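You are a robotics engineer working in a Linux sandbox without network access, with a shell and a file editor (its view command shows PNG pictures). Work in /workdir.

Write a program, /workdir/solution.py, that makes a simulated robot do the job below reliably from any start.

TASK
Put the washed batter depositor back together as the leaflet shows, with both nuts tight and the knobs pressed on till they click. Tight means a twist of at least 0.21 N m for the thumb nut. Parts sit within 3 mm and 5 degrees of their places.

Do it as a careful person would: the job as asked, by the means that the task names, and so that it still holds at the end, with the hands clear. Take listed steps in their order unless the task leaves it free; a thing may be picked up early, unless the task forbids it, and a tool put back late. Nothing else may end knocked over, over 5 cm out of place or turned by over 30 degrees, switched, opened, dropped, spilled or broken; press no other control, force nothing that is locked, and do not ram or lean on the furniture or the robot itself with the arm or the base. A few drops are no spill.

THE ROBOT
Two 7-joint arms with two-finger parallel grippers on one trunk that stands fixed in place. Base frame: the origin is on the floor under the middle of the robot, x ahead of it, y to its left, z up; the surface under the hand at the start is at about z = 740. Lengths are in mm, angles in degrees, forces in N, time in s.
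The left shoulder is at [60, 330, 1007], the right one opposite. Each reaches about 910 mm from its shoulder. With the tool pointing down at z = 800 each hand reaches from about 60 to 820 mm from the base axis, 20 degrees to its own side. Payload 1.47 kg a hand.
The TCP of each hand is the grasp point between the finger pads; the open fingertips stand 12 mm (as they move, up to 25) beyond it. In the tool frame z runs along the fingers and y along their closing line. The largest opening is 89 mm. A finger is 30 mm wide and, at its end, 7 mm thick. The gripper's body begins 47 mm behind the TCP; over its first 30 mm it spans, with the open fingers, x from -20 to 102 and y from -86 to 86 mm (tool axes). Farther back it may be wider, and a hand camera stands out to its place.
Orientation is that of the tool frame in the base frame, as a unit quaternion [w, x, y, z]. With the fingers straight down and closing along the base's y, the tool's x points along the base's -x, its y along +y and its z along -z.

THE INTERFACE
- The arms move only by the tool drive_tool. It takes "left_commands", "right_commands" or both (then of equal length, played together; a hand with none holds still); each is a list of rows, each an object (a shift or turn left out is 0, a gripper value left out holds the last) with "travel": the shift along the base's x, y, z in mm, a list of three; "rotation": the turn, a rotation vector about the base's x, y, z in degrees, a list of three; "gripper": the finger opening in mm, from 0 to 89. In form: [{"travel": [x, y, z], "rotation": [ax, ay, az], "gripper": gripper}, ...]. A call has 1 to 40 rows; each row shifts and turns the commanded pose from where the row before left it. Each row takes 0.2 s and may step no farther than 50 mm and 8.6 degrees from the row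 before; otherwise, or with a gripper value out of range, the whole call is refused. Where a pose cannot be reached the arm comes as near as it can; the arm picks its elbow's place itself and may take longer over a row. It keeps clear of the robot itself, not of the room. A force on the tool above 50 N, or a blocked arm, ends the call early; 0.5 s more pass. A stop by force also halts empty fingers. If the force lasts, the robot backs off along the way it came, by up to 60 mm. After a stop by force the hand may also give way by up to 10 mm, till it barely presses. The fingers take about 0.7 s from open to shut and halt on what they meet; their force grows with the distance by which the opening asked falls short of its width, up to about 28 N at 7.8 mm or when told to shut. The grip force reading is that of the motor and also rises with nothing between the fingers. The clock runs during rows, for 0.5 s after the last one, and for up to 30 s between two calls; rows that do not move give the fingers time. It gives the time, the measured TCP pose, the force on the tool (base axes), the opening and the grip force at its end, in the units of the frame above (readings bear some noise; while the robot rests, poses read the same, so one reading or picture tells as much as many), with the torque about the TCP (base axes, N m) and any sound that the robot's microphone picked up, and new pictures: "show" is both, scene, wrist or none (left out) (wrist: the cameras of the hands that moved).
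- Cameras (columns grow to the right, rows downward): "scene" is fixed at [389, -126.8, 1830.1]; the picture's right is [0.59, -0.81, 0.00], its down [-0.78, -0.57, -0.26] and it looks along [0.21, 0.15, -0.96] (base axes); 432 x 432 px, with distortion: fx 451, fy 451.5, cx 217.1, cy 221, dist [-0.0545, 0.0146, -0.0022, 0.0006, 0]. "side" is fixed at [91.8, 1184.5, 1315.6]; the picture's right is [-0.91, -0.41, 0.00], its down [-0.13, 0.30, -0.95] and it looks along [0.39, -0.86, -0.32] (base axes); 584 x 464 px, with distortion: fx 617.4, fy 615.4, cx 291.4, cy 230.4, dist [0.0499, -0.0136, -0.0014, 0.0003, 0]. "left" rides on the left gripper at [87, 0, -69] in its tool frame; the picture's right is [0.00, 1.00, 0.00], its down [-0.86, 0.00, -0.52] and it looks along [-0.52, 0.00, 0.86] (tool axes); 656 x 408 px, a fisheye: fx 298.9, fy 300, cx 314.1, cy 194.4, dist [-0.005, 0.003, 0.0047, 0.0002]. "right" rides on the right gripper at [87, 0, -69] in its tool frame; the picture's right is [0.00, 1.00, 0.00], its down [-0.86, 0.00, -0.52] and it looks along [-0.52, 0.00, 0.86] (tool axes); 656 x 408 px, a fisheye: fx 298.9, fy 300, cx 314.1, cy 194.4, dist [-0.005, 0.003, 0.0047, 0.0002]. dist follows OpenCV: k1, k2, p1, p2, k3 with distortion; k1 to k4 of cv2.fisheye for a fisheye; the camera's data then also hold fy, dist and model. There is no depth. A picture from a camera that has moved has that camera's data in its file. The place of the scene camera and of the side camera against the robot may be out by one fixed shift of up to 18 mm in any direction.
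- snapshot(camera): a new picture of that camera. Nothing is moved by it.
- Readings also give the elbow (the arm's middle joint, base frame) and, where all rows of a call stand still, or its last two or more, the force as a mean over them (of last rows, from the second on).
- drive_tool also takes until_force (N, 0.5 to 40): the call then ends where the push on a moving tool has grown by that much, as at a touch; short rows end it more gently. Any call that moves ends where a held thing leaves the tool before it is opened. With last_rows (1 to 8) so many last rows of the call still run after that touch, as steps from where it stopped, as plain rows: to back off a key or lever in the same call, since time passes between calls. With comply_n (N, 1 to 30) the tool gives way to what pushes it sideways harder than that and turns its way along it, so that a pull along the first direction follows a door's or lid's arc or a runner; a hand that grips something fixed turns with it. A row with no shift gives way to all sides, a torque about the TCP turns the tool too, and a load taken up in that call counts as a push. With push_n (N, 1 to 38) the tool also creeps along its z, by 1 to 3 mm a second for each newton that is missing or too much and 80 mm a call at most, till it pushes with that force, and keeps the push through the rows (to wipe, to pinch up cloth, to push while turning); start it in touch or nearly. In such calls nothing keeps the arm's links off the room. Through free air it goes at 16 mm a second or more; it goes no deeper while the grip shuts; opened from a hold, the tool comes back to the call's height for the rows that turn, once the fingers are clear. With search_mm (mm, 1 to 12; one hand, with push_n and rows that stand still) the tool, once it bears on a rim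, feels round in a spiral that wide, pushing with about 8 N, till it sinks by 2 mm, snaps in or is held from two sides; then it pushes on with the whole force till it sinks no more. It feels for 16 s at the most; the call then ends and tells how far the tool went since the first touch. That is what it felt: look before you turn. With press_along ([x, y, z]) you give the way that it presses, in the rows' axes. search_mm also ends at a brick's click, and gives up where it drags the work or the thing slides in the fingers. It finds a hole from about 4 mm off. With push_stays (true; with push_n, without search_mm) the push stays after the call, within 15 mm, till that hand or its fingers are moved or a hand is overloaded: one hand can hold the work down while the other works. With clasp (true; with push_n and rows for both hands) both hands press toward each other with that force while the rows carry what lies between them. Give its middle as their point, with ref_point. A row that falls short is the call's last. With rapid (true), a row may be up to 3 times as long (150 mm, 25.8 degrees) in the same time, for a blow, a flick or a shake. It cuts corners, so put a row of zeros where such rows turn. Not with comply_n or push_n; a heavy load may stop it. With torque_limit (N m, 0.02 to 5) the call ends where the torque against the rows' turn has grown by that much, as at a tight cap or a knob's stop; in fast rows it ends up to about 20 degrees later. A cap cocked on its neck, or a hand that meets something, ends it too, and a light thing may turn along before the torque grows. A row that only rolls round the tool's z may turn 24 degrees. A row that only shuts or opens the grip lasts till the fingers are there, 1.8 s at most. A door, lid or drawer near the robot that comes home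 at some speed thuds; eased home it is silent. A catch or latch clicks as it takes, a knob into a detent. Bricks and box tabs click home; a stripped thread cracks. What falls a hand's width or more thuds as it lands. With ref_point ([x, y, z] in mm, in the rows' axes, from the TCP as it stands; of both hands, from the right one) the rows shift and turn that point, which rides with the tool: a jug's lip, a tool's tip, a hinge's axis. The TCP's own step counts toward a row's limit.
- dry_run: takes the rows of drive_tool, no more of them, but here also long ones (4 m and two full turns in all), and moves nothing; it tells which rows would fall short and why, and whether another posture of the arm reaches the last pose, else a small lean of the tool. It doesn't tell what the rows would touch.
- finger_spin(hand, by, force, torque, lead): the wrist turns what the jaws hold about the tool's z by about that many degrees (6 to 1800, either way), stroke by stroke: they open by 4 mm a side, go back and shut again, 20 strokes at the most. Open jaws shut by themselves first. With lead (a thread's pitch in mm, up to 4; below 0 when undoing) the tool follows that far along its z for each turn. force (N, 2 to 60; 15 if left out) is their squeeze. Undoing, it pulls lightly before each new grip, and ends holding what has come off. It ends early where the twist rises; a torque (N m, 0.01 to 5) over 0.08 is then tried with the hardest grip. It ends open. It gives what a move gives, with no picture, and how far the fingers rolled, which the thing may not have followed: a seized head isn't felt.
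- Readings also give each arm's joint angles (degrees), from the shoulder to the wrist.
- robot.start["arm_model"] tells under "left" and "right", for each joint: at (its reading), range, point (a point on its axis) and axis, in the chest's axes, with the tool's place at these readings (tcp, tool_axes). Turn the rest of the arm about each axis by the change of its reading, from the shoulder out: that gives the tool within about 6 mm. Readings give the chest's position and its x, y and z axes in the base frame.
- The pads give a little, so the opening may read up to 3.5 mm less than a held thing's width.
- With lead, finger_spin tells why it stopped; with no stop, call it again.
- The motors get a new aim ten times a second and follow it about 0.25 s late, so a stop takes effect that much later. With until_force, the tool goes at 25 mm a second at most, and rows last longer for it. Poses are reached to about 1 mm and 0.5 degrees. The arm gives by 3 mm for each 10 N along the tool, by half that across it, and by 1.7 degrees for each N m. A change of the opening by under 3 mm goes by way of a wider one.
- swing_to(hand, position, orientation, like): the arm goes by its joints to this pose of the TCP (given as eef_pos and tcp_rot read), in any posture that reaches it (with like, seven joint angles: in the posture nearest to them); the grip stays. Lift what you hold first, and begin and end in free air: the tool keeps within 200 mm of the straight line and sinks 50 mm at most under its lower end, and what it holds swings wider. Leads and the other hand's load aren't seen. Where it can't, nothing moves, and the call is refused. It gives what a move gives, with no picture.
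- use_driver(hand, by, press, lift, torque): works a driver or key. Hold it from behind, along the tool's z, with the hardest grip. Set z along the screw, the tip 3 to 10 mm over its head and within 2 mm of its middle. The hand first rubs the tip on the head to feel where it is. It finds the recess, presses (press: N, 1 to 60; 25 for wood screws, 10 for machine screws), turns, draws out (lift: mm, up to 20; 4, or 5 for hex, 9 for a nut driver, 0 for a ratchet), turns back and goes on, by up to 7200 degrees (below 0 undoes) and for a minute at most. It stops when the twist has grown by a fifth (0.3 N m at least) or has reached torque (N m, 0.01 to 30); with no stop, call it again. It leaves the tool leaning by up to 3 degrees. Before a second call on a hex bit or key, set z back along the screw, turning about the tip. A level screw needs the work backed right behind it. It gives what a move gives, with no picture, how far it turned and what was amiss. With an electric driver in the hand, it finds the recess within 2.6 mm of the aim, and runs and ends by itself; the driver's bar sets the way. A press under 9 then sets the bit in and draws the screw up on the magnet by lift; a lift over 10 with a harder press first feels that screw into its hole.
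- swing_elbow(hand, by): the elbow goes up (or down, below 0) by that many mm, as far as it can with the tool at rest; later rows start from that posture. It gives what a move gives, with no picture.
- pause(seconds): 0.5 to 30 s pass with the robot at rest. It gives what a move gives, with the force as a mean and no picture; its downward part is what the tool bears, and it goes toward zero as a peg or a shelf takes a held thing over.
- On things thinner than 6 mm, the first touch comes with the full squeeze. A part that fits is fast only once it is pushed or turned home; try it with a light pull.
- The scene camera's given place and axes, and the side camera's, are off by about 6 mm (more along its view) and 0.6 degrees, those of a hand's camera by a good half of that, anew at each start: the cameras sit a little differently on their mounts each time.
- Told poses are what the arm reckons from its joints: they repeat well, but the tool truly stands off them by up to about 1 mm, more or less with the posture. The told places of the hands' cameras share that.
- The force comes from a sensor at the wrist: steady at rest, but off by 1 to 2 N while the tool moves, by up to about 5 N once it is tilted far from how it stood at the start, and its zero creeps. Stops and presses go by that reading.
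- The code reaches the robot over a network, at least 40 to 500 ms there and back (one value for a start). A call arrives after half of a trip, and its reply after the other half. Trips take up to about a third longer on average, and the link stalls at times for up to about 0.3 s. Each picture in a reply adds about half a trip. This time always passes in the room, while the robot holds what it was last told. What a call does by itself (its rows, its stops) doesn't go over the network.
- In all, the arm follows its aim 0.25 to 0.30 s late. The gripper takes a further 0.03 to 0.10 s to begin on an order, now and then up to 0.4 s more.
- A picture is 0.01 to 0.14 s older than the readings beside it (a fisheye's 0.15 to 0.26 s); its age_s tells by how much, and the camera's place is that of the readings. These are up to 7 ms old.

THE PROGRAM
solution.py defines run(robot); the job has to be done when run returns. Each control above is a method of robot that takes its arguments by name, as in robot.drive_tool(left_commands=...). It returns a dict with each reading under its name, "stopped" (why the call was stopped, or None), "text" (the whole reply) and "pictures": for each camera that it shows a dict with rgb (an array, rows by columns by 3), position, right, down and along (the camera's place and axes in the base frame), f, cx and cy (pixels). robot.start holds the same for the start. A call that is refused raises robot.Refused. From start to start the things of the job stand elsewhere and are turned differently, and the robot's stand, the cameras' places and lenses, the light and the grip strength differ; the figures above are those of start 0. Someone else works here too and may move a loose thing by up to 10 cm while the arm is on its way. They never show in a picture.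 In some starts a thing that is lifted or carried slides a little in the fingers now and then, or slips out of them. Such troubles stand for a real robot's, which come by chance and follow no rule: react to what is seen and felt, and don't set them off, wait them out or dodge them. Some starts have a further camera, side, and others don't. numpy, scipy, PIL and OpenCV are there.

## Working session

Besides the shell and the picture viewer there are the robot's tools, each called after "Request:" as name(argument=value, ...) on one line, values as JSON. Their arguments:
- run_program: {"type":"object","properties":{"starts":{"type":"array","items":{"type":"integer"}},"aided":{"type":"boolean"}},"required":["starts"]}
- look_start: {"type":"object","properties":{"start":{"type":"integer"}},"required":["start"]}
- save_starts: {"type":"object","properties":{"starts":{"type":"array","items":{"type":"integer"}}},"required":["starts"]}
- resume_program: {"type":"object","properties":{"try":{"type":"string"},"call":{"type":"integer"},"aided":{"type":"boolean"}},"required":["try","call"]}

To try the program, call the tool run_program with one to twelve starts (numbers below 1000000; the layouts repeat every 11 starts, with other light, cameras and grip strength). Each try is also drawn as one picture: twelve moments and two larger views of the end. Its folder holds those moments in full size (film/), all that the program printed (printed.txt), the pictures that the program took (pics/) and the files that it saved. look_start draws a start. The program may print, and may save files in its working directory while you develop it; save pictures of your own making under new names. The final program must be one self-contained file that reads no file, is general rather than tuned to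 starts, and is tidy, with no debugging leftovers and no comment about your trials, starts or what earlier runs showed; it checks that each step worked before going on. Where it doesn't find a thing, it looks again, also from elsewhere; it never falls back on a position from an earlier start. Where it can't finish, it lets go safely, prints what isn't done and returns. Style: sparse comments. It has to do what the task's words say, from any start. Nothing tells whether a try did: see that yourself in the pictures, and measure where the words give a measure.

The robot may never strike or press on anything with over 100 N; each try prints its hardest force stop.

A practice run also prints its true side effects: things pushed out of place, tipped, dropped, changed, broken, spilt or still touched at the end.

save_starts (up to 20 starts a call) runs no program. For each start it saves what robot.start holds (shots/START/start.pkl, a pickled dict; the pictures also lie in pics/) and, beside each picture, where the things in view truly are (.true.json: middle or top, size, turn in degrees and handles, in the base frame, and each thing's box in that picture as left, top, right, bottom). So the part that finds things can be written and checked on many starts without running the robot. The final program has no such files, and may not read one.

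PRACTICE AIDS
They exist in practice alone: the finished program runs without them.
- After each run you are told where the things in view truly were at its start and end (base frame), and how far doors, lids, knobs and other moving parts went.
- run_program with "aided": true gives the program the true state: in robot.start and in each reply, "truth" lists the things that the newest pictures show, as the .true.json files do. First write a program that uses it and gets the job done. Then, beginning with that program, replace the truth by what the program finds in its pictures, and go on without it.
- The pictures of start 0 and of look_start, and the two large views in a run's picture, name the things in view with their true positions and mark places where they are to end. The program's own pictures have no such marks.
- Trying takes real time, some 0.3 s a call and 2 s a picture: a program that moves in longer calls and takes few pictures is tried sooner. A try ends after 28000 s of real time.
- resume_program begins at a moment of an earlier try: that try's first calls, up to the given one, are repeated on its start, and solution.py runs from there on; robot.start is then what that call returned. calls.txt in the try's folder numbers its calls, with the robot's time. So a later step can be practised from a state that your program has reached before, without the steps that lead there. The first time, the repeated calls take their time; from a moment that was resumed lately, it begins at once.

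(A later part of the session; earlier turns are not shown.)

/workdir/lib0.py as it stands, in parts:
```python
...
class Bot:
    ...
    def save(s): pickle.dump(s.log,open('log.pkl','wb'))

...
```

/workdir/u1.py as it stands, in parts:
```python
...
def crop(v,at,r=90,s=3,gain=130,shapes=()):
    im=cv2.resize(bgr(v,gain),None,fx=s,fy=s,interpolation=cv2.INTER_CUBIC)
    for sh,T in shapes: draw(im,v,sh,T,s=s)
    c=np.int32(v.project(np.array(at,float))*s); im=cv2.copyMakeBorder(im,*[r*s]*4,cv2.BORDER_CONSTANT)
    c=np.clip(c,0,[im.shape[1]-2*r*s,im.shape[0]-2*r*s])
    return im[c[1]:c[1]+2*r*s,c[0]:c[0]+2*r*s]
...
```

Request:
run_program(starts=[154,155,156,157,158,159,160,161,162,163])

```text
start 154: the program ran to its end; ended at 1543 s after 698 calls; force stops 0; side effects: none; picture: runs/037_start154/film.png
truly, at the start (base frame, mm): nozzle middle [584.0, -50.0, 757.0], turned 10.0 degrees; seal ring middle [436.0, 208.0, 743.0], turned -164.0 degrees; barrel middle [502.0, 320.0, 772.0], turned 96.0 degrees; piston middle [505.0, 390.0, 792.0], turned -132.0 degrees; nozzle middle [537.0, 155.0, 762.0], turned 76.0 degrees; seal ring middle [446.0, -207.0, 743.0], turned 72.0 degrees; barrel middle [655.0, 441.0, 772.0], turned 47.0 degrees; piston middle [612.0, 361.0, 792.0], turned 122.0 degrees; nozzle middle [598.0, 49.0, 762.0], turned 139.0 degrees; seal ring middle [589.0, -5.0, 743.0], turned 10.0 degrees; barrel middle [736.0, 363.0, 772.0], turned -138.0 degrees; piston middle [770.0, 143.0, 792.0], turned 53.0 degrees; clamp plate middle [678.0, -242.0, 760.0], turned 0.0 degrees; push bar middle [680.0, -315.0, 760.0], turned 6.0 degrees; knob middle [504.0, -138.0, 750.0], turned 168.0 degrees; knob middle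 [469.0, 96.0, 750.0], turned -28.0 degrees
truly, at the end (base frame, mm): nozzle middle [678.0, 21.0, 800.0], turned 167.0 degrees; seal ring middle [679.0, 82.0, 812.0], turned 68.0 degrees; barrel middle [678.0, -43.0, 847.0], turned 111.0 degrees; piston middle [678.0, 82.0, 867.0], turned 176.0 degrees; nozzle middle [679.0, 82.0, 800.0], turned -51.0 degrees; seal ring middle [678.0, -42.0, 812.0], turned 81.0 degrees; barrel middle [678.0, 20.0, 847.0], turned 77.0 degrees; piston middle [677.0, -42.0, 867.0], turned 137.0 degrees; nozzle middle [678.0, -42.0, 800.0], turned 94.0 degrees; seal ring middle [678.0, 20.0, 812.0], turned -8.0 degrees; barrel middle [678.0, 81.0, 847.0], turned -161.0 degrees; piston middle [678.0, 20.0, 867.0], turned 8.0 degrees; clamp plate middle [679.0, 19.0, 869.0], turned 90.0 degrees; push bar middle [677.0, 20.0, 904.0], turned 90.0 degrees; knob middle [677.0, -42.0, 918.0], turned 85.0 degrees; knob middle [678.0, 82.0, 918.0], turned -156.0 degrees
A piston is not fitted yet: it does not sit in its place.
The depositor is put together.

start 155: the program ran to its end; ended at 1597 s after 674 calls; force stops 0; side effects: none; picture: runs/037_start155/film.png
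truly, at the start (base frame, mm): nozzle middle [736.0, 509.0, 762.0], turned -55.0 degrees; seal ring middle [422.0, 70.0, 743.0], turned -41.0 degrees; barrel middle [808.0, 253.0, 772.0], turned -72.0 degrees; piston middle [514.0, 345.0, 792.0], turned -22.0 degrees; nozzle middle [557.0, 172.0, 762.0], turned -91.0 degrees; seal ring middle [614.0, 169.0, 743.0], turned 118.0 degrees; barrel middle [595.0, 559.0, 772.0], turned 148.0 degrees; piston middle [601.0, 452.0, 792.0], turned 102.0 degrees; nozzle middle [572.0, 243.0, 762.0], turned 39.0 degrees; seal ring middle [576.0, 288.0, 743.0], turned -164.0 degrees; barrel middle [449.0, 294.0, 772.0], turned 9.0 degrees; piston middle [445.0, 500.0, 792.0], turned -28.0 degrees; clamp plate middle [678.0, -142.0, 760.0], turned 0.0 degrees; push bar middle [660.0, -212.0, 760.0], turned 6.0 degrees; knob middle [593.0, 104.0, 750.0], turned -117.0 degrees; knob middle [542.0, -7.0, 750.0], turned -172.0 degrees
truly, at the end (base frame, mm): nozzle middle [678.0, 58.0, 800.0], turned -86.0 degrees; seal ring middle [678.0, 58.0, 812.0], turned -55.0 degrees; barrel middle [678.0, 58.0, 847.0], turned -162.0 degrees; piston middle [678.0, 120.0, 867.0], turned -113.0 degrees; nozzle middle [677.0, 120.0, 800.0], turned -83.0 degrees; seal ring middle [677.0, 182.0, 812.0], turned -2.0 degrees; barrel middle [677.0, 120.0, 847.0], turned 110.0 degrees; piston middle [678.0, 182.0, 867.0], turned 79.0 degrees; nozzle middle [678.0, 181.0, 800.0], turned 39.0 degrees; barrel middle [677.0, 182.0, 847.0], turned 3.0 degrees; piston middle [678.0, 59.0, 867.0], turned 9.0 degrees; clamp plate middle [678.0, 121.0, 869.0], turned 90.0 degrees; push bar middle [678.0, 121.0, 904.0], turned 90.0 degrees; knob middle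 [678.0, 182.0, 918.0], turned -94.0 degrees; knob middle [678.0, 120.0, 918.0], turned 83.0 degrees; knob middle [678.0, 59.0, 918.0], turned 94.0 degrees
The depositor is put together.

start 156: the program ran to its end; ended at 1443 s after 652 calls; force stops 0; side effects: none; picture: runs/037_start156/film.png
truly, at the start (base frame, mm): nozzle middle [753.0, 189.0, 762.0], turned 102.0 degrees; seal ring middle [378.0, 209.0, 743.0], turned -127.0 degrees; barrel middle [699.0, 382.0, 772.0], turned -135.0 degrees; piston middle [549.0, 554.0, 792.0], turned 26.0 degrees; nozzle middle [783.0, 89.0, 762.0], turned -153.0 degrees; seal ring middle [498.0, -107.0, 743.0], turned 9.0 degrees; barrel middle [547.0, 385.0, 772.0], turned -10.0 degrees; piston middle [530.0, 485.0, 792.0], turned -10.0 degrees; nozzle middle [663.0, 471.0, 762.0], turned 110.0 degrees; seal ring middle [580.0, -43.0, 743.0], turned -78.0 degrees; barrel middle [564.0, 197.0, 772.0], turned 93.0 degrees; piston middle [805.0, 357.0, 792.0], turned 85.0 degrees; clamp plate middle [678.0, -192.0, 760.0], turned 0.0 degrees; push bar middle [661.0, -259.0, 760.0], turned 3.0 degrees; knob middle [603.0, 102.0, 750.0], turned 70.0 degrees; knob middle [538.0, -301.0, 750.0], turned 52.0 degrees
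truly, at the end (base frame, mm): nozzle middle [678.0, 8.0, 800.0], turned -3.0 degrees; seal ring middle [679.0, 132.0, 812.0], turned 121.0 degrees; barrel middle [678.0, 70.0, 847.0], turned -158.0 degrees; piston middle [679.0, 133.0, 867.0], turned -19.0 degrees; nozzle middle [678.0, 70.0, 800.0], turned 154.0 degrees; seal ring middle [678.0, 8.0, 812.0], turned 49.0 degrees; barrel middle [678.0, 8.0, 847.0], turned 56.0 degrees; piston middle [678.0, 70.0, 867.0], turned 20.0 degrees; nozzle middle [678.0, 132.0, 800.0], turned 88.0 degrees; seal ring middle [678.0, 70.0, 812.0], turned -62.0 degrees; barrel middle [678.0, 132.0, 847.0], turned 94.0 degrees; piston middle [678.0, 8.0, 867.0], turned 2.0 degrees; clamp plate middle [677.0, 70.0, 869.0], turned 90.0 degrees; push bar middle [679.0, 70.0, 904.0], turned 90.0 degrees; knob middle [679.0, 133.0, 918.0], turned 154.0 degrees; knob middle [678.0, 8.0, 918.0], turned 74.0 degrees
A ring is not fitted yet: it has moved.
A barrel is not fitted yet: it slipped from the fingers.
The depositor is put together.

start 157: the program ran to its end; ended at 1513 s after 656 calls; force stops 0; side effects: none; picture: runs/037_start157/film.png
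truly, at the start (base frame, mm): nozzle middle [578.0, -95.0, 768.0], turned 97.0 degrees; seal ring middle [513.0, -103.0, 743.0], turned 115.0 degrees; barrel middle [683.0, 338.0, 772.0], turned 109.0 degrees; piston middle [417.0, -39.0, 792.0], turned -130.0 degrees; nozzle middle [795.0, 53.0, 762.0], turned -32.0 degrees; seal ring middle [508.0, -405.0, 743.0], turned 140.0 degrees; barrel middle [620.0, 202.0, 772.0], turned 176.0 degrees; piston middle [402.0, 183.0, 792.0], turned 89.0 degrees; nozzle middle [747.0, 218.0, 762.0], turned 160.0 degrees; seal ring middle [593.0, -101.0, 743.0], turned 180.0 degrees; barrel middle [475.0, 114.0, 772.0], turned 138.0 degrees; piston middle [860.0, 248.0, 792.0], turned 113.0 degrees; clamp plate middle [678.0, -392.0, 760.0], turned 0.0 degrees; push bar middle [654.0, -462.0, 760.0], turned 7.0 degrees; knob middle [568.0, 13.0, 750.0], turned -173.0 degrees; knob middle [588.0, -316.0, 750.0], turned -19.0 degrees
truly, at the end (base frame, mm): nozzle middle [678.0, -192.0, 800.0], turned 164.0 degrees; seal ring middle [677.0, -193.0, 812.0], turned -15.0 degrees; barrel middle [678.0, -68.0, 847.0], turned 40.0 degrees; piston middle [678.0, -192.0, 867.0], turned 125.0 degrees; nozzle middle [678.0, -130.0, 800.0], turned -70.0 degrees; seal ring middle [678.0, -130.0, 812.0], turned 48.0 degrees; barrel middle [678.0, -131.0, 847.0], turned -177.0 degrees; piston middle [678.0, -68.0, 867.0], turned -29.0 degrees; nozzle middle [678.0, -67.0, 800.0], turned 80.0 degrees; seal ring middle [678.0, -67.0, 812.0], turned 120.0 degrees; barrel middle [678.0, -193.0, 847.0], turned 161.0 degrees; piston middle [678.0, -131.0, 867.0], turned 53.0 degrees; clamp plate middle [678.0, -130.0, 869.0], turned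 -90.0 degrees; push bar middle [678.0, -130.0, 904.0], turned -90.0 degrees; knob middle [678.0, -131.0, 918.0], turned 164.0 degrees; knob middle [678.0, -192.0, 918.0], turned -12.0 degrees
A nut is not fitted yet: it slipped from the fingers.
The depositor is put together.

start 158: the program ran to its end; ended at 1528 s after 671 calls; force stops 0; side effects: none; picture: runs/037_start158/film.png
truly, at the start (base frame, mm): nozzle middle [486.0, 3.0, 762.0], turned 80.0 degrees; seal ring middle [491.0, -183.0, 743.0], turned -8.0 degrees; barrel middle [506.0, 99.0, 772.0], turned -45.0 degrees; piston middle [809.0, 269.0, 792.0], turned -174.0 degrees; nozzle middle [526.0, 338.0, 762.0], turned 178.0 degrees; seal ring middle [464.0, 181.0, 743.0], turned 2.0 degrees; barrel middle [737.0, 316.0, 772.0], turned 157.0 degrees; piston middle [732.0, 397.0, 792.0], turned -72.0 degrees; nozzle middle [735.0, 119.0, 762.0], turned -141.0 degrees; seal ring middle [437.0, 254.0, 743.0], turned -102.0 degrees; barrel middle [628.0, 304.0, 772.0], turned -91.0 degrees; piston middle [523.0, 402.0, 792.0], turned -2.0 degrees; clamp plate middle [678.0, -292.0, 760.0], turned 0.0 degrees; push bar middle [702.0, -358.0, 760.0], turned 2.0 degrees; knob middle [634.0, -206.0, 750.0], turned 84.0 degrees; knob middle [777.0, -149.0, 750.0], turned 52.0 degrees
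truly, at the end (base frame, mm): nozzle middle [678.0, -92.0, 800.0], turned 20.0 degrees; seal ring middle [678.0, -92.0, 812.0], turned -92.0 degrees; barrel middle [678.0, -30.0, 847.0], turned -30.0 degrees; piston middle [678.0, -92.0, 867.0], turned 149.0 degrees; nozzle middle [678.0, -30.0, 800.0], turned 163.0 degrees; seal ring middle [678.0, 32.0, 812.0], turned 22.0 degrees; barrel middle [678.0, 31.0, 847.0], turned 149.0 degrees; piston middle [678.0, 31.0, 867.0], turned -95.0 degrees; nozzle middle [678.0, 31.0, 800.0], turned 32.0 degrees; seal ring middle [678.0, -29.0, 812.0], turned 86.0 degrees; barrel middle [678.0, -92.0, 847.0], turned -77.0 degrees; piston middle [678.0, -30.0, 867.0], turned 29.0 degrees; clamp plate middle [678.0, -30.0, 869.0], turned 90.0 degrees; push bar middle [678.0, -30.0, 904.0], turned 90.0 degrees; knob middle [678.0, 31.0, 918.0], turned -43.0 degrees; knob middle [678.0, -92.0, 918.0], turned -68.0 degrees
A nut is not fitted yet: it is not where it was.
The depositor is put together.

start 159: the program ran to its end; ended at 1576 s after 670 calls; force stops 0; side effects: none; picture: runs/037_start159/film.png
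truly, at the start (base frame, mm): nozzle middle [615.0, 232.0, 762.0], turned 73.0 degrees; seal ring middle [788.0, 28.0, 743.0], turned -160.0 degrees; barrel middle [536.0, 135.0, 772.0], turned 66.0 degrees; piston middle [446.0, 245.0, 792.0], turned 101.0 degrees; nozzle middle [761.0, 104.0, 762.0], turned -167.0 degrees; seal ring middle [777.0, 265.0, 743.0], turned 145.0 degrees; barrel middle [537.0, 254.0, 772.0], turned 84.0 degrees; piston middle [652.0, 478.0, 792.0], turned -56.0 degrees; nozzle middle [754.0, 251.0, 762.0], turned 139.0 degrees; seal ring middle [568.0, 421.0, 743.0], turned -85.0 degrees; barrel middle [664.0, 616.0, 772.0], turned 91.0 degrees; piston middle [822.0, 410.0, 792.0], turned -31.0 degrees; clamp plate middle [678.0, -142.0, 760.0], turned 0.0 degrees; push bar middle [658.0, -207.0, 760.0], turned 1.0 degrees; knob middle [449.0, 149.0, 750.0], turned 175.0 degrees; knob middle [598.0, -64.0, 750.0], turned -50.0 degrees
truly, at the end (base frame, mm): nozzle middle [678.0, 182.0, 800.0], turned -25.0 degrees; seal ring middle [679.0, 182.0, 812.0], turned 126.0 degrees; barrel middle [678.0, 120.0, 847.0], turned 58.0 degrees; piston middle [677.0, 121.0, 867.0], turned -11.0 degrees; nozzle middle [678.0, 58.0, 800.0], turned 103.0 degrees; seal ring middle [679.0, 58.0, 812.0], turned 62.0 degrees; barrel middle [678.0, 182.0, 847.0], turned 83.0 degrees; piston middle [678.0, 183.0, 867.0], turned -153.0 degrees; nozzle middle [678.0, 120.0, 800.0], turned -4.0 degrees; seal ring middle [678.0, 121.0, 812.0], turned -113.0 degrees; barrel middle [678.0, 58.0, 847.0], turned 54.0 degrees; piston middle [679.0, 58.0, 867.0], turned -113.0 degrees; clamp plate middle [678.0, 121.0, 869.0], turned 90.0 degrees; push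 bar middle [678.0, 121.0, 904.0], turned -90.0 degrees; knob middle [677.0, 121.0, 918.0], turned 70.0 degrees; knob middle [678.0, 183.0, 918.0], turned -65.0 degrees
A bar is not fitted yet: it slipped from the fingers.
The depositor is put together.

start 160: the program ran to its end; ended at 1820 s after 786 calls; force stops 0; side effects: none; picture: runs/037_start160/film.png
truly, at the start (base frame, mm): nozzle middle [476.0, 123.0, 762.0], turned 135.0 degrees; seal ring middle [742.0, -88.0, 743.0], turned 90.0 degrees; barrel middle [775.0, 324.0, 772.0], turned 118.0 degrees; piston middle [695.0, 330.0, 792.0], turned -175.0 degrees; nozzle middle [566.0, -18.0, 762.0], turned 59.0 degrees; seal ring middle [583.0, 288.0, 743.0], turned 72.0 degrees; barrel middle [700.0, 394.0, 772.0], turned 99.0 degrees; piston middle [613.0, 482.0, 792.0], turned 148.0 degrees; nozzle middle [627.0, 360.0, 762.0], turned 111.0 degrees; seal ring middle [516.0, 224.0, 743.0], turned 89.0 degrees; barrel middle [835.0, 187.0, 772.0], turned -159.0 degrees; piston middle [481.0, 295.0, 792.0], turned 116.0 degrees; clamp plate middle [678.0, -292.0, 760.0], turned 0.0 degrees; push bar middle [678.0, -359.0, 760.0], turned -2.0 degrees; knob middle [778.0, -217.0, 750.0], turned 29.0 degrees; knob middle [828.0, -131.0, 750.0], turned -141.0 degrees
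truly, at the end (base frame, mm): nozzle middle [678.0, 32.0, 800.0], turned 45.0 degrees; seal ring middle [678.0, -92.0, 812.0], turned 8.0 degrees; barrel middle [678.0, -30.0, 847.0], turned 88.0 degrees; piston middle [678.0, 32.0, 867.0], turned -160.0 degrees; nozzle middle [678.0, -92.0, 800.0], turned -1.0 degrees; seal ring middle [678.0, -30.0, 812.0], turned 33.0 degrees; barrel middle [678.0, 32.0, 847.0], turned 114.0 degrees; piston middle [678.0, -30.0, 867.0], turned 115.0 degrees; nozzle middle [678.0, -30.0, 800.0], turned 118.0 degrees; seal ring middle [678.0, 33.0, 812.0], turned 1.0 degrees; barrel middle [678.0, -92.0, 847.0], turned 156.0 degrees; piston middle [678.0, -92.0, 867.0], turned 146.0 degrees; clamp plate middle [677.0, -30.0, 869.0], turned 90.0 degrees; push bar middle [678.0, -29.0, 904.0], turned 90.0 degrees; knob middle [678.0, -30.0, 918.0], turned -31.0 degrees; knob middle [678.0, 32.0, 918.0], turned 174.0 degrees
A nozzle is not fitted yet: it slipped from the fingers.
A nut is not fitted yet: it slipped from the fingers.
A bar is not fitted yet: it slipped from the fingers.
The depositor is put together.

start 161: the program ran to its end; ended at 1405 s after 615 calls; force stops 0; side effects: none; picture: runs/037_start161/film.png
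truly, at the start (base frame, mm): nozzle middle [454.0, 30.0, 762.0], turned 110.0 degrees; seal ring middle [541.0, -88.0, 743.0], turned 19.0 degrees; barrel middle [520.0, 174.0, 772.0], turned 133.0 degrees; piston middle [564.0, 541.0, 792.0], turned 38.0 degrees; nozzle middle [599.0, 431.0, 762.0], turned 138.0 degrees; seal ring middle [584.0, 56.0, 743.0], turned 72.0 degrees; barrel middle [387.0, 133.0, 772.0], turned 26.0 degrees; piston middle [782.0, 203.0, 792.0], turned 133.0 degrees; nozzle middle [740.0, 74.0, 762.0], turned 152.0 degrees; seal ring middle [438.0, -134.0, 743.0], turned -40.0 degrees; barrel middle [754.0, 396.0, 772.0], turned -92.0 degrees; piston middle [692.0, 368.0, 792.0], turned 172.0 degrees; clamp plate middle [678.0, -192.0, 760.0], turned 0.0 degrees; push bar middle [677.0, -266.0, 760.0], turned -1.0 degrees; knob middle [791.0, -89.0, 750.0], turned -94.0 degrees; knob middle [470.0, -53.0, 750.0], turned -60.0 degrees
truly, at the end (base frame, mm): nozzle middle [677.0, 70.0, 800.0], turned 95.0 degrees; seal ring middle [678.0, 71.0, 812.0], turned 6.0 degrees; barrel middle [677.0, 71.0, 847.0], turned 59.0 degrees; piston middle [678.0, 71.0, 867.0], turned 61.0 degrees; nozzle middle [679.0, 132.0, 800.0], turned 123.0 degrees; seal ring middle [678.0, 133.0, 812.0], turned 99.0 degrees; barrel middle [679.0, 132.0, 847.0], turned 26.0 degrees; piston middle [678.0, 8.0, 867.0], turned 88.0 degrees; nozzle middle [679.0, 8.0, 800.0], turned 55.0 degrees; seal ring middle [678.0, 8.0, 812.0], turned 44.0 degrees; barrel middle [679.0, 8.0, 847.0], turned -138.0 degrees; piston middle [679.0, 133.0, 867.0], turned 74.0 degrees; clamp plate middle [678.0, 70.0, 869.0], turned 90.0 degrees; push bar middle [679.0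, 71.0, 904.0], turned 90.0 degrees; knob middle [678.0, 71.0, 918.0], turned -139.0 degrees; knob middle [679.0, 133.0, 918.0], turned 172.0 degrees
The depositor is put together.

start 162: the program ran to its end; ended at 1486 s after 670 calls; force stops 0; side effects: none; picture: runs/037_start162/film.png
truly, at the start (base frame, mm): nozzle middle [523.0, 453.0, 762.0], turned 56.0 degrees; seal ring middle [760.0, 232.0, 743.0], turned -130.0 degrees; barrel middle [451.0, 228.0, 772.0], turned 71.0 degrees; piston middle [785.0, 418.0, 792.0], turned -121.0 degrees; nozzle middle [596.0, 138.0, 762.0], turned 176.0 degrees; seal ring middle [557.0, 203.0, 743.0], turned 118.0 degrees; barrel middle [763.0, 152.0, 772.0], turned -159.0 degrees; piston middle [667.0, 436.0, 792.0], turned 102.0 degrees; nozzle middle [546.0, 69.0, 762.0], turned 71.0 degrees; seal ring middle [568.0, -56.0, 743.0], turned 44.0 degrees; barrel middle [492.0, 361.0, 772.0], turned 48.0 degrees; piston middle [613.0, 549.0, 792.0], turned 5.0 degrees; clamp plate middle [677.0, -197.0, 760.0], turned -1.0 degrees; push bar middle [692.0, -271.0, 760.0], turned -2.0 degrees; knob middle [738.0, -116.0, 750.0], turned 53.0 degrees; knob middle [763.0, 80.0, 750.0], turned 150.0 degrees
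truly, at the end (base frame, mm): nozzle middle [679.0, 131.0, 800.0], turned 33.0 degrees; seal ring middle [678.0, 8.0, 812.0], turned -119.0 degrees; barrel middle [678.0, 8.0, 847.0], turned 146.0 degrees; piston middle [678.0, 8.0, 867.0], turned 179.0 degrees; nozzle middle [678.0, 8.0, 800.0], turned 131.0 degrees; seal ring middle [679.0, 132.0, 812.0], turned 119.0 degrees; barrel middle [678.0, 70.0, 847.0], turned 51.0 degrees; piston middle [679.0, 131.0, 867.0], turned 36.0 degrees; nozzle middle [677.0, 70.0, 800.0], turned 56.0 degrees; seal ring middle [677.0, 70.0, 812.0], turned -39.0 degrees; barrel middle [678.0, 132.0, 847.0], turned 33.0 degrees; piston middle [678.0, 69.0, 867.0], turned -39.0 degrees; clamp plate middle [678.0, 70.0, 869.0], turned 90.0 degrees; push bar middle [678.0, 70.0, 904.0], turned 90.0 degrees; knob middle [678.0, 8.0, 918.0], turned -21.0 degrees; knob middle [678.0, 69.0, 918.0], turned 60.0 degrees
The depositor is put together.

start 163: the program ran to its end; ended at 1539 s after 679 calls; force stops 0; side effects: none; picture: runs/037_start163/film.png
truly, at the start (base frame, mm): nozzle middle [525.0, 83.0, 760.0], turned 42.0 degrees; seal ring middle [522.0, 366.0, 743.0], turned -40.0 degrees; barrel middle [479.0, 277.0, 772.0], turned -76.0 degrees; piston middle [761.0, 457.0, 792.0], turned 49.0 degrees; nozzle middle [536.0, 199.0, 762.0], turned 71.0 degrees; seal ring middle [784.0, 42.0, 743.0], turned 45.0 degrees; barrel middle [609.0, 536.0, 772.0], turned 141.0 degrees; piston middle [783.0, 343.0, 792.0], turned -40.0 degrees; nozzle middle [597.0, 417.0, 762.0], turned 118.0 degrees; seal ring middle [513.0, 108.0, 743.0], turned 29.0 degrees; barrel middle [685.0, 410.0,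 772.0], turned -40.0 degrees; piston middle [730.0, 513.0, 792.0], turned -165.0 degrees; clamp plate middle [678.0, -192.0, 760.0], turned 0.0 degrees; push bar middle [678.0, -267.0, 760.0], turned -4.0 degrees; knob middle [588.0, 102.0, 750.0], turned 58.0 degrees; knob middle [594.0, 40.0, 750.0], turned -57.0 degrees
truly, at the end (base frame, mm): nozzle middle [678.0, 8.0, 800.0], turned 14.0 degrees; seal ring middle [678.0, 8.0, 812.0], turned -18.0 degrees; barrel middle [677.0, 132.0, 847.0], turned -92.0 degrees; piston middle [678.0, 8.0, 867.0], turned 12.0 degrees; nozzle middle [678.0, 70.0, 800.0], turned 65.0 degrees; seal ring middle [677.0, 70.0, 812.0], turned -88.0 degrees; barrel middle [677.0, 8.0, 847.0], turned 179.0 degrees; piston middle [678.0, 132.0, 867.0], turned -138.0 degrees; nozzle middle [678.0, 132.0, 800.0], turned 42.0 degrees; seal ring middle [677.0, 132.0, 812.0], turned 28.0 degrees; barrel middle [677.0, 70.0, 847.0], turned -85.0 degrees; piston middle [677.0, 70.0, 867.0], turned 135.0 degrees; clamp plate middle [678.0, 70.0, 869.0], turned 90.0 degrees; push bar middle [678.0, 71.0, 904.0], turned 90.0 degrees; knob middle [677.0, 70.0, 918.0], turned 65.0 degrees; knob middle [678.0, 8.0, 918.0], turned -162.0 degrees
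A nozzle is not fitted yet: it has moved.
The depositor is put together.
```

```bash
cd /workdir; cmp solution.py final_037.py && echo same; ls runs | tail -12; ls runs/037_start154 runs/037_start154/film; wc -l solution.py
```

```text
same
036_start152
036_start153
037_start154
037_start155
037_start156
037_start157
037_start158
037_start159
037_start160
037_start161
037_start162
037_start163
runs/037_start154:
calls.txt
film
film.png
pics
printed.txt
solution.py

runs/037_start154/film:
00_0s.png
01_41s.png
02_89s.png
03_132s.png
04_226s.png
05_313s.png
06_481s.png
07_666s.png
08_866s.png
09_1073s.png
10_1325s.png
11_1543s.png
2123 solution.py
```

```bash
cd /workdir; python3 -c "
from PIL import Image
import glob
for s in (154,):
    im=Image.open(f'runs/037_start{s}/film.png'); print(im.size)
    f=sorted(glob.glob(f'runs/037_start{s}/film/*.png'))[-1]; print(Image.open(f).size)
"; ls runs/037_start154/pics | tail -8; tail -30 runs/037_start154/calls.txt | cut -c1-220; cat runs/037_start154/printed.txt
```

```text
(1280, 1000)
(640, 400)
736_left.json
736_left.png
740_left.json
740_left.png
744_left.json
744_left.png
754_left.json
754_left.png
669 1494.4 s drive_tool
670 1495.5 s drive_tool
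671 1497.3 s drive_tool
672 1499.5 s drive_tool
673 1501.0 s drive_tool
674 1502.6 s drive_tool
675 1503.7 s drive_tool
676 1505.7 s drive_tool
677 1506.8 s drive_tool
678 1508.8 s drive_tool
679 1509.8 s drive_tool
680 1511.6 s drive_tool
681 1512.7 s drive_tool
682 1514.7 s drive_tool
683 1519.0 s drive_tool
684 1520.3 s drive_tool
685 1521.3 s drive_tool
686 1522.7 s drive_tool
687 1523.8 s drive_tool
688 1524.8 s drive_tool
689 1525.9 s drive_tool
690 1527.0 s drive_tool
691 1528.0 s drive_tool
692 1531.9 s drive_tool
693 1533.4 s drive_tool
694 1534.8 s drive_tool
695 1535.9 s drive_tool
696 1539.1 s drive_tool
697 1541.2 s swing_to
698 1542.9 s drive_tool
A piston is not fitted yet: it does not sit in its place.
The depositor is put together.
```

View /workdir/runs/037_start154/film.png

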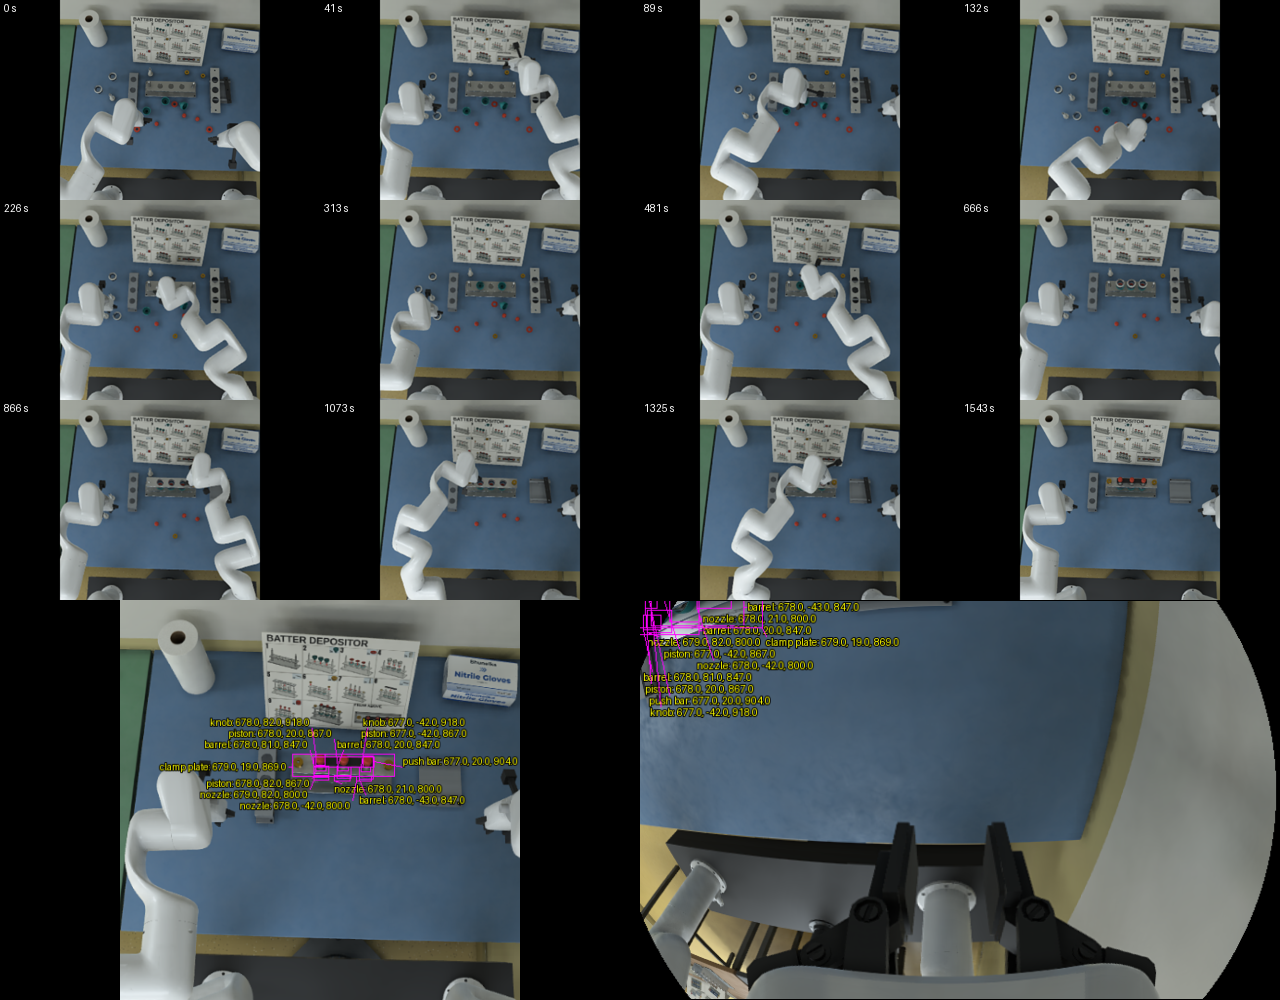

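```bash
cd /workdir; python3 -c "
from PIL import Image, ImageDraw
import glob
M=Image.new('RGB',(5*400,2*400))
for i,s in enumerate(range(154,164)):
    f=sorted(glob.glob(f'runs/037_start{s}/film/*.png'))[-1]
    im=Image.open(f).convert('RGB'); w,h=im.size
    im=im.crop(((w-400)//2,0,(w+400)//2,400))
    ImageDraw.Draw(im).text((4,4),str(s),fill=(255,255,0))
    M.paste(im,((i%5)*400,(i//5)*400))
M.save('end037_scene.png')
"
for s in $(seq 154 163); do echo "$s: $(ls runs/037_start$s/pics | grep png | tail -4 | tr '\n' ' ')"; done; head -20 runs/037_start154/calls.txt; grep -n "0\.26\|TIGHT\|def tighten\|def press\|click" solution.py | head -30
```

```text
154: 736_left.png 740_left.png 744_left.png 754_left.png 
155: 715_left.png 719_left.png 724_left.png 730_left.png 
156: 688_right.png 693_right.png 698_right.png 708_right.png 
157: 695_right.png 699_right.png 704_right.png 713_right.png 
158: 708_right.png 714_right.png 721_right.png 728_right.png 
159: 707_left.png 712_left.png 717_left.png 728_left.png 
160: 833_right.png 837_right.png 842_right.png 848_right.png 
161: 653_left.png 657_left.png 661_left.png 670_left.png 
162: 709_left.png 713_left.png 717_left.png 725_left.png 
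163: 715_left.png 719_left.png 724_left.png 735_left.png 
1 3.5 s drive_tool
2 9.2 s drive_tool
3 11.1 s swing_to
4 13.0 s drive_tool
5 15.5 s drive_tool
6 16.5 s drive_tool
7 17.9 s drive_tool
8 20.4 s drive_tool
9 21.4 s drive_tool
10 22.8 s drive_tool
11 25.5 s drive_tool
12 26.6 s drive_tool
13 27.9 s drive_tool
14 30.2 s drive_tool
15 31.3 s drive_tool
16 32.7 s drive_tool
17 35.9 s drive_tool
18 37.0 s drive_tool
19 40.8 s drive_tool
20 42.1 s drive_tool
583:        self.fix, self.frame, self.opening, self.clicked = np.eye(4), None, 89.0, False
700:        self.clicked |= any(word in self.job.last['text'] for word in ('snap', 'click'))
1687:NUT_TORQUES = (0.3, 0.28, 0.26, 0.26)  # the lower ones are for pads that slip short of the first
1943:    def press_on(self, arm, goal):
1944:        arm.clicked = False
1946:        if not arm.clicked and (arm.tool - goal)[2, 3] > 8:
1949:            if not arm.clicked and (arm.tool - goal)[2, 3] < 8:
1951:        return arm.clicked or (arm.tool - goal)[2, 3] < 1
1970:    def tighten(self, arm, at):
```

View /workdir/end037_scene.png

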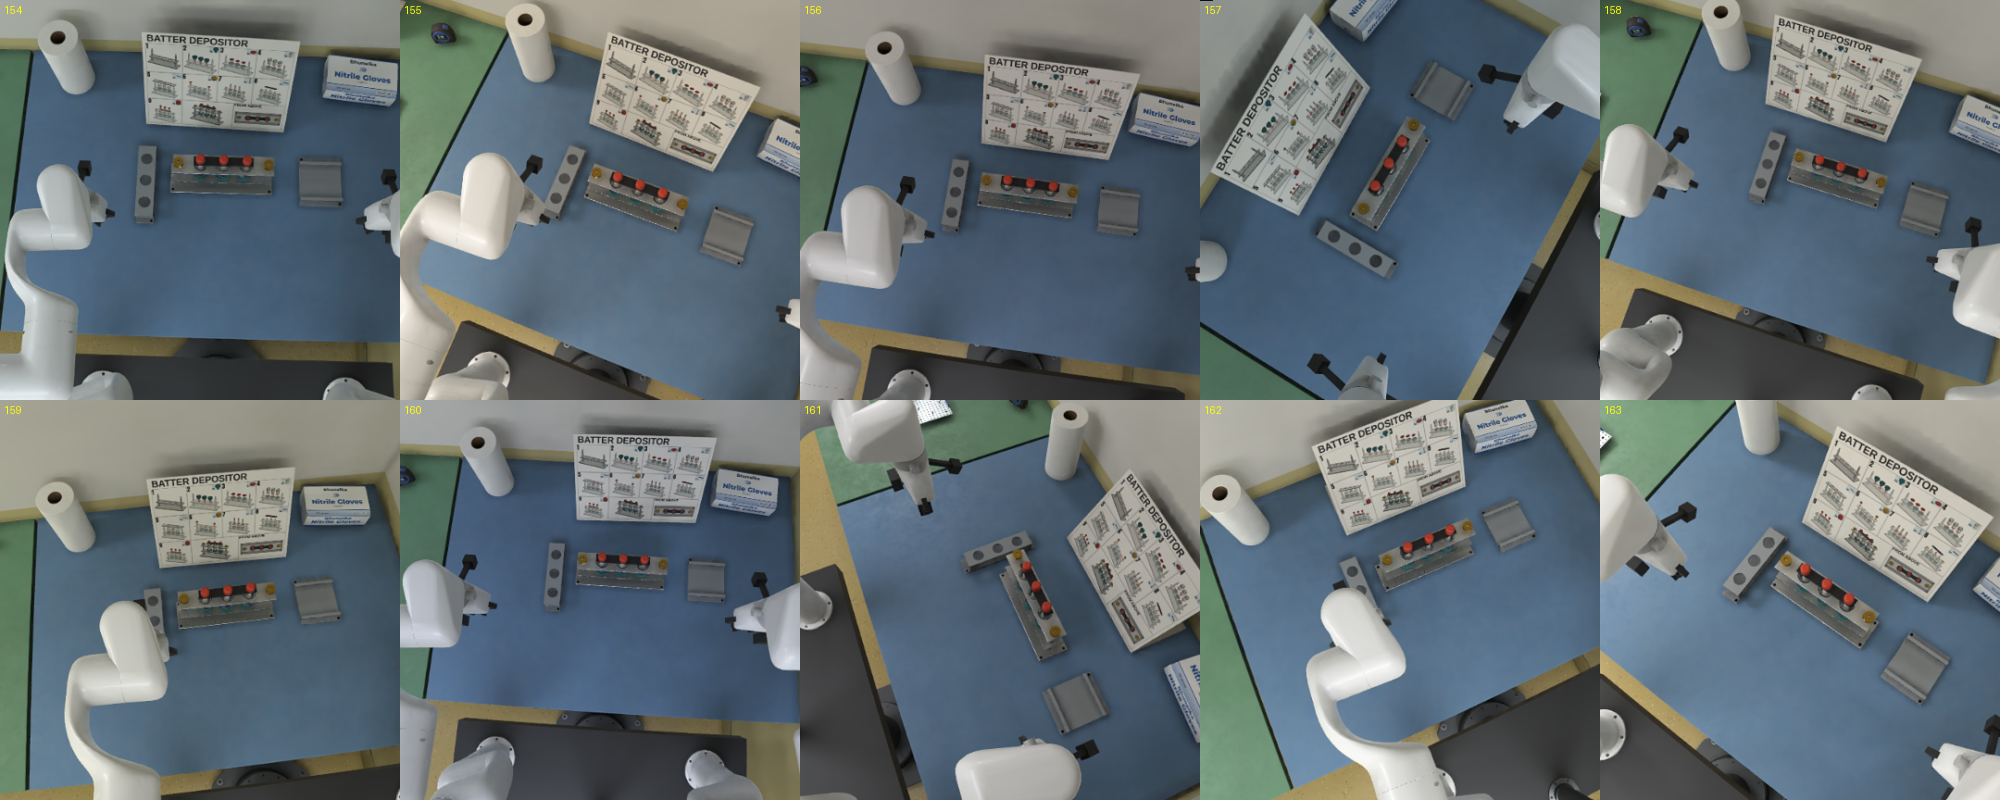

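```bash
cd /workdir; python3 -c "
from PIL import Image, ImageDraw
import glob
M=Image.new('RGB',(3*656,4*408))
for i,s in enumerate(range(154,164)):
    f=sorted(glob.glob(f'runs/037_start{s}/pics/*.png'))[-1]
    im=Image.open(f).convert('RGB')
    ImageDraw.Draw(im).text((4,4),str(s),fill=(255,255,0))
    M.paste(im,((i%3)*656,(i//3)*408))
M.save('end037_wrist.png')
"; sed -n 1935,2123p solution.py; grep -nE "open\(|pickle|np\.load|imread|imwrite|truth" solution.py
```

```text
            arm.drive([{}], push_n=10, search_mm=4, press_along=[0, 0, -1])
        return (arm.tool - goal)[2, 3] < 2.5

    def drop_in(self, arm, goal):
        """The ring is let go at the rim of the nozzle's cup, where the fingers can't follow."""
        arm.shift(-UP * 10, 1.2, until_force=3)
        return True

    def press_on(self, arm, goal):
        arm.clicked = False
        arm.shift(-UP * ((arm.tool - goal)[2, 3] + 7), 1.5, until_force=6)
        if not arm.clicked and (arm.tool - goal)[2, 3] > 8:
            arm.drive([{}], push_n=10, search_mm=4, press_along=[0, 0, -1])
        for force in (12, 20):
            if not arm.clicked and (arm.tool - goal)[2, 3] < 8:
                arm.shift(-UP * 15, 1.0, until_force=force)
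        return arm.clicked or (arm.tool - goal)[2, 3] < 1

    def screw_on(self, arm, goal):
        """Starts the thread with a half turn, tries it with a pull, and goes on if it holds."""
        if not self.lower(arm, raised(goal, 8), 4):
            return False
        arm.turn(np.clip(150 + arm.roll, 15, 180), 15, push_n=4, press_along=[0, 0, -1], torque_limit=NUT_TORQUES[-1])
        low = arm.tool[2, 3]
        arm.shift(UP * 7, 0.7, until_force=7)
        if arm.tool[2, 3] > low + 2.5:
            return False
        arm.drive([{}], push_n=1, press_along=[0, 0, -1])
        seat = goal @ self.load.held
        try:
            return self.tighten(arm, np.r_[seat[:2, 3], goal[2, 3]])
        except Trouble:
            self.release(arm, seat, None)
            raise

    def tighten(self, arm, at):
        """Spins a nut down, and turns it with the hardest grip till the twist reaches the torque."""
        over = arm.drawn_in(arm.facing(at))
        for torque in NUT_TORQUES:
            for _ in range(4):
                if arm.order(self.robot.finger_spin, hand=arm.side, by=1800, lead=NUT_LEAD, torque=0.07):
                    break
            arm.grip(self.load.width + 14)
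            arm.glide(over)
            arm.settle(over, 0.6)
            arm.grip(0)
            stopped = arm.turn(80, 2, torque_limit=torque)
            if stopped and 'torque' in stopped:
                return True
        raise Trouble('the nut did not tighten')

    def fit_in(self, plan):
        """Brings the load to its slot and makes it fast. A plan with no place has it on the slot already."""
        arm, part = plan.arm, plan.part
        seat = seat_of(arm, part.kind, plan.slot)
        planned = (arm.tool if plan.place is None else plan.place) @ self.load.held
        if part.kind in FLAT:
            seat = seat if seat[:3, 0] @ planned[:3, 0] > 0 else seat @ HALF_TURN
        else:
            seat = pose(seat[:3, 3], spin(UP * yaw_of(planned)))
        way = {'ring': self.drop_in, 'nut': self.screw_on, 'knob': self.press_on}.get(part.kind, self.lower)
        for attempt in range(3):
            if attempt or plan.place is not None:
                self.travel(arm, raised(seat @ np.linalg.inv(self.load.held), part.spec.entry + 18))
                self.check_load(arm)
                start = arm.drawn_in(raised(seat @ np.linalg.inv(self.load.held), part.spec.entry + 4))
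                arm.glide(start)
                arm.settle(start)
            goal = seat @ np.linalg.inv(self.load.held)
            if way(arm, goal):
                self.release(arm, seat, plan.slot)
                return self.confirm(part, [arm.look()])
            if arm.rise(part.spec.entry + 18 - (arm.tool - goal)[2, 3], 4, until_force=25):
                raise Trouble('it is stuck')
        raise Trouble('it does not go into its place')

    def confirm(self, part, views, within=2.5):
        """Looks whether a part sits at its seat, and takes it off the list if it does not."""
        def home(views):
            T = self.room.in_slot(part.kind, part.T, views) if views else None
            return T is not None and abs((T - part.T)[2, 3]) < within

        if not home(views) and not home(self.look_down(part.at)):
            self.room.parts.remove(part)
            self.room.toppled.add(part.kind)
            raise Trouble('it does not sit in its place')

    def review(self):
        """The barrels stand loose till the plate is on, so they are looked at again after a mishap among them."""
        barrels = [p for p in self.room.parts if p.kind == 'barrel' and p.slot is not None]
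        views = self.look_down(self.room.frame[:3, 3]) if barrels else []
        for part in barrels:
            self.confirm(part, views, 4.5)
        self.shaken = False

    # ---- the whole

    def let_go(self):
        """Gets the hand free and empty. Gives the part that it has lost, if it has lost one."""
        arm, load = self.busy, self.load
        self.last = self.robot.pause(seconds=2)
        if load and arm.opening + 1 < arm.width < load.grip.width + 2.5:
            arm.rise(25, 6, until_force=20)
            place = self.parking(arm, load.part, load.grip, self.room.heights(load.part))
            if place is not None:
                return self.set_down(arm, place)
            arm.shift(-UP * 200, 5, until_force=4)
        if load:
            self.load = None
            self.room.parts.remove(load.part)
            self.room.toppled.add(load.part.kind)
        if arm.width < 80:
            arm.grip(arm.width + 8)
        arm.rise(np.clip(TABLE + 160 - arm.tool[2, 3], 10, 90), until_force=15)
        return load and load.part

    def recover(self, kind):
        """Frees the hand after trouble, and looks at what is there now."""
        arm, where = self.busy, self.busy.tool[:3, 3]
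        if np.linalg.norm((where - self.room.frame[:3, 3])[:2]) < 300 and self.room.open_slots('plate'):
            self.shaken = True
        lost = self.let_go()
        self.room.notice([self.look(arm)], zone_round(arm.tool[:3, 3], 200))
        self.seek(lost.kind if lost else kind, where)

    def advance(self, kind):
        """Does the next thing toward fitting a part of this kind."""
        if self.load:
            return self.recover(kind)
        room, slots = self.room, self.room.open_slots(kind)
        atop = [p for p in room.loose('plate') if p.points[:, 2].max() > TABLE + SHELF and p.misses < 4]
        if self.shaken and room.open_slots('plate') and not atop:
            return self.review()
        if all(p.misses > 1 for p in room.loose(kind)):
            self.seek(kind, room.frame[:3, 3] + [120, 0, 0])
            if room.open_slots(kind) != slots:
                return
        plan = self.way_to(atop, ()) if atop else self.walled_in() if len(slots) == len(SPECS[kind].slots) else None
        plan = plan or self.way_to(room.loose(kind), slots)
        if plan is None:
            raise Trouble('it was not found, or there is no way to take it')
        plan = self.take(plan, slots if plan.part.kind == kind and not atop else ())
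        if plan.slot is None:
            self.set_down(plan.arm, plan.place)
        else:
            self.fit_in(plan)

    def assemble(self):
        for kind in SPECS:
            if self.room.missing(kind):
                self.seek(kind, self.room.frame[:3, 3] + [120, 0, 0])
        tries = dict.fromkeys(SPECS, 0)
        while kind := next((kind for kind in SPECS if self.room.open_slots(kind)), None):
            tries[kind] += 1
            if tries[kind] > 20 + 4 * len(SPECS[kind].slots) or self.vain_searches > 6:
                raise Trouble(f'a {kind} could not be fitted')
            try:
                self.advance(kind)
            except Trouble as trouble:
                print(f'A {kind} is not fitted yet: {trouble}.')
                self.persist(lambda: self.recover(kind))

    def persist(self, action):
        """Tries something with the busy arm till it goes through without trouble, three times at most."""
        for _ in range(3 if self.busy else 0):
            try:
                return action()
            except Trouble as trouble:
                print(f'The hand is not clear yet: {trouble}.')

    def withdraw(self):
        if self.load or self.busy.tool[2, 3] < TABLE + 150:
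            self.let_go()
        self.park()

    def left_undone(self):
        counts = {kind: len(self.room.open_slots(kind) if self.room else spec.slots) for kind, spec in SPECS.items()}
        return ', '.join(f'{count} x {kind}' for kind, count in counts.items() if count)


def run(robot):
    job = Job(robot)
    try:
        job.survey()
        job.assemble()
        print('The depositor is put together.')
    except Trouble as trouble:
        print(f'Not finished, as {trouble}. Not fitted: {job.left_undone()}.')
    job.persist(job.withdraw)
```

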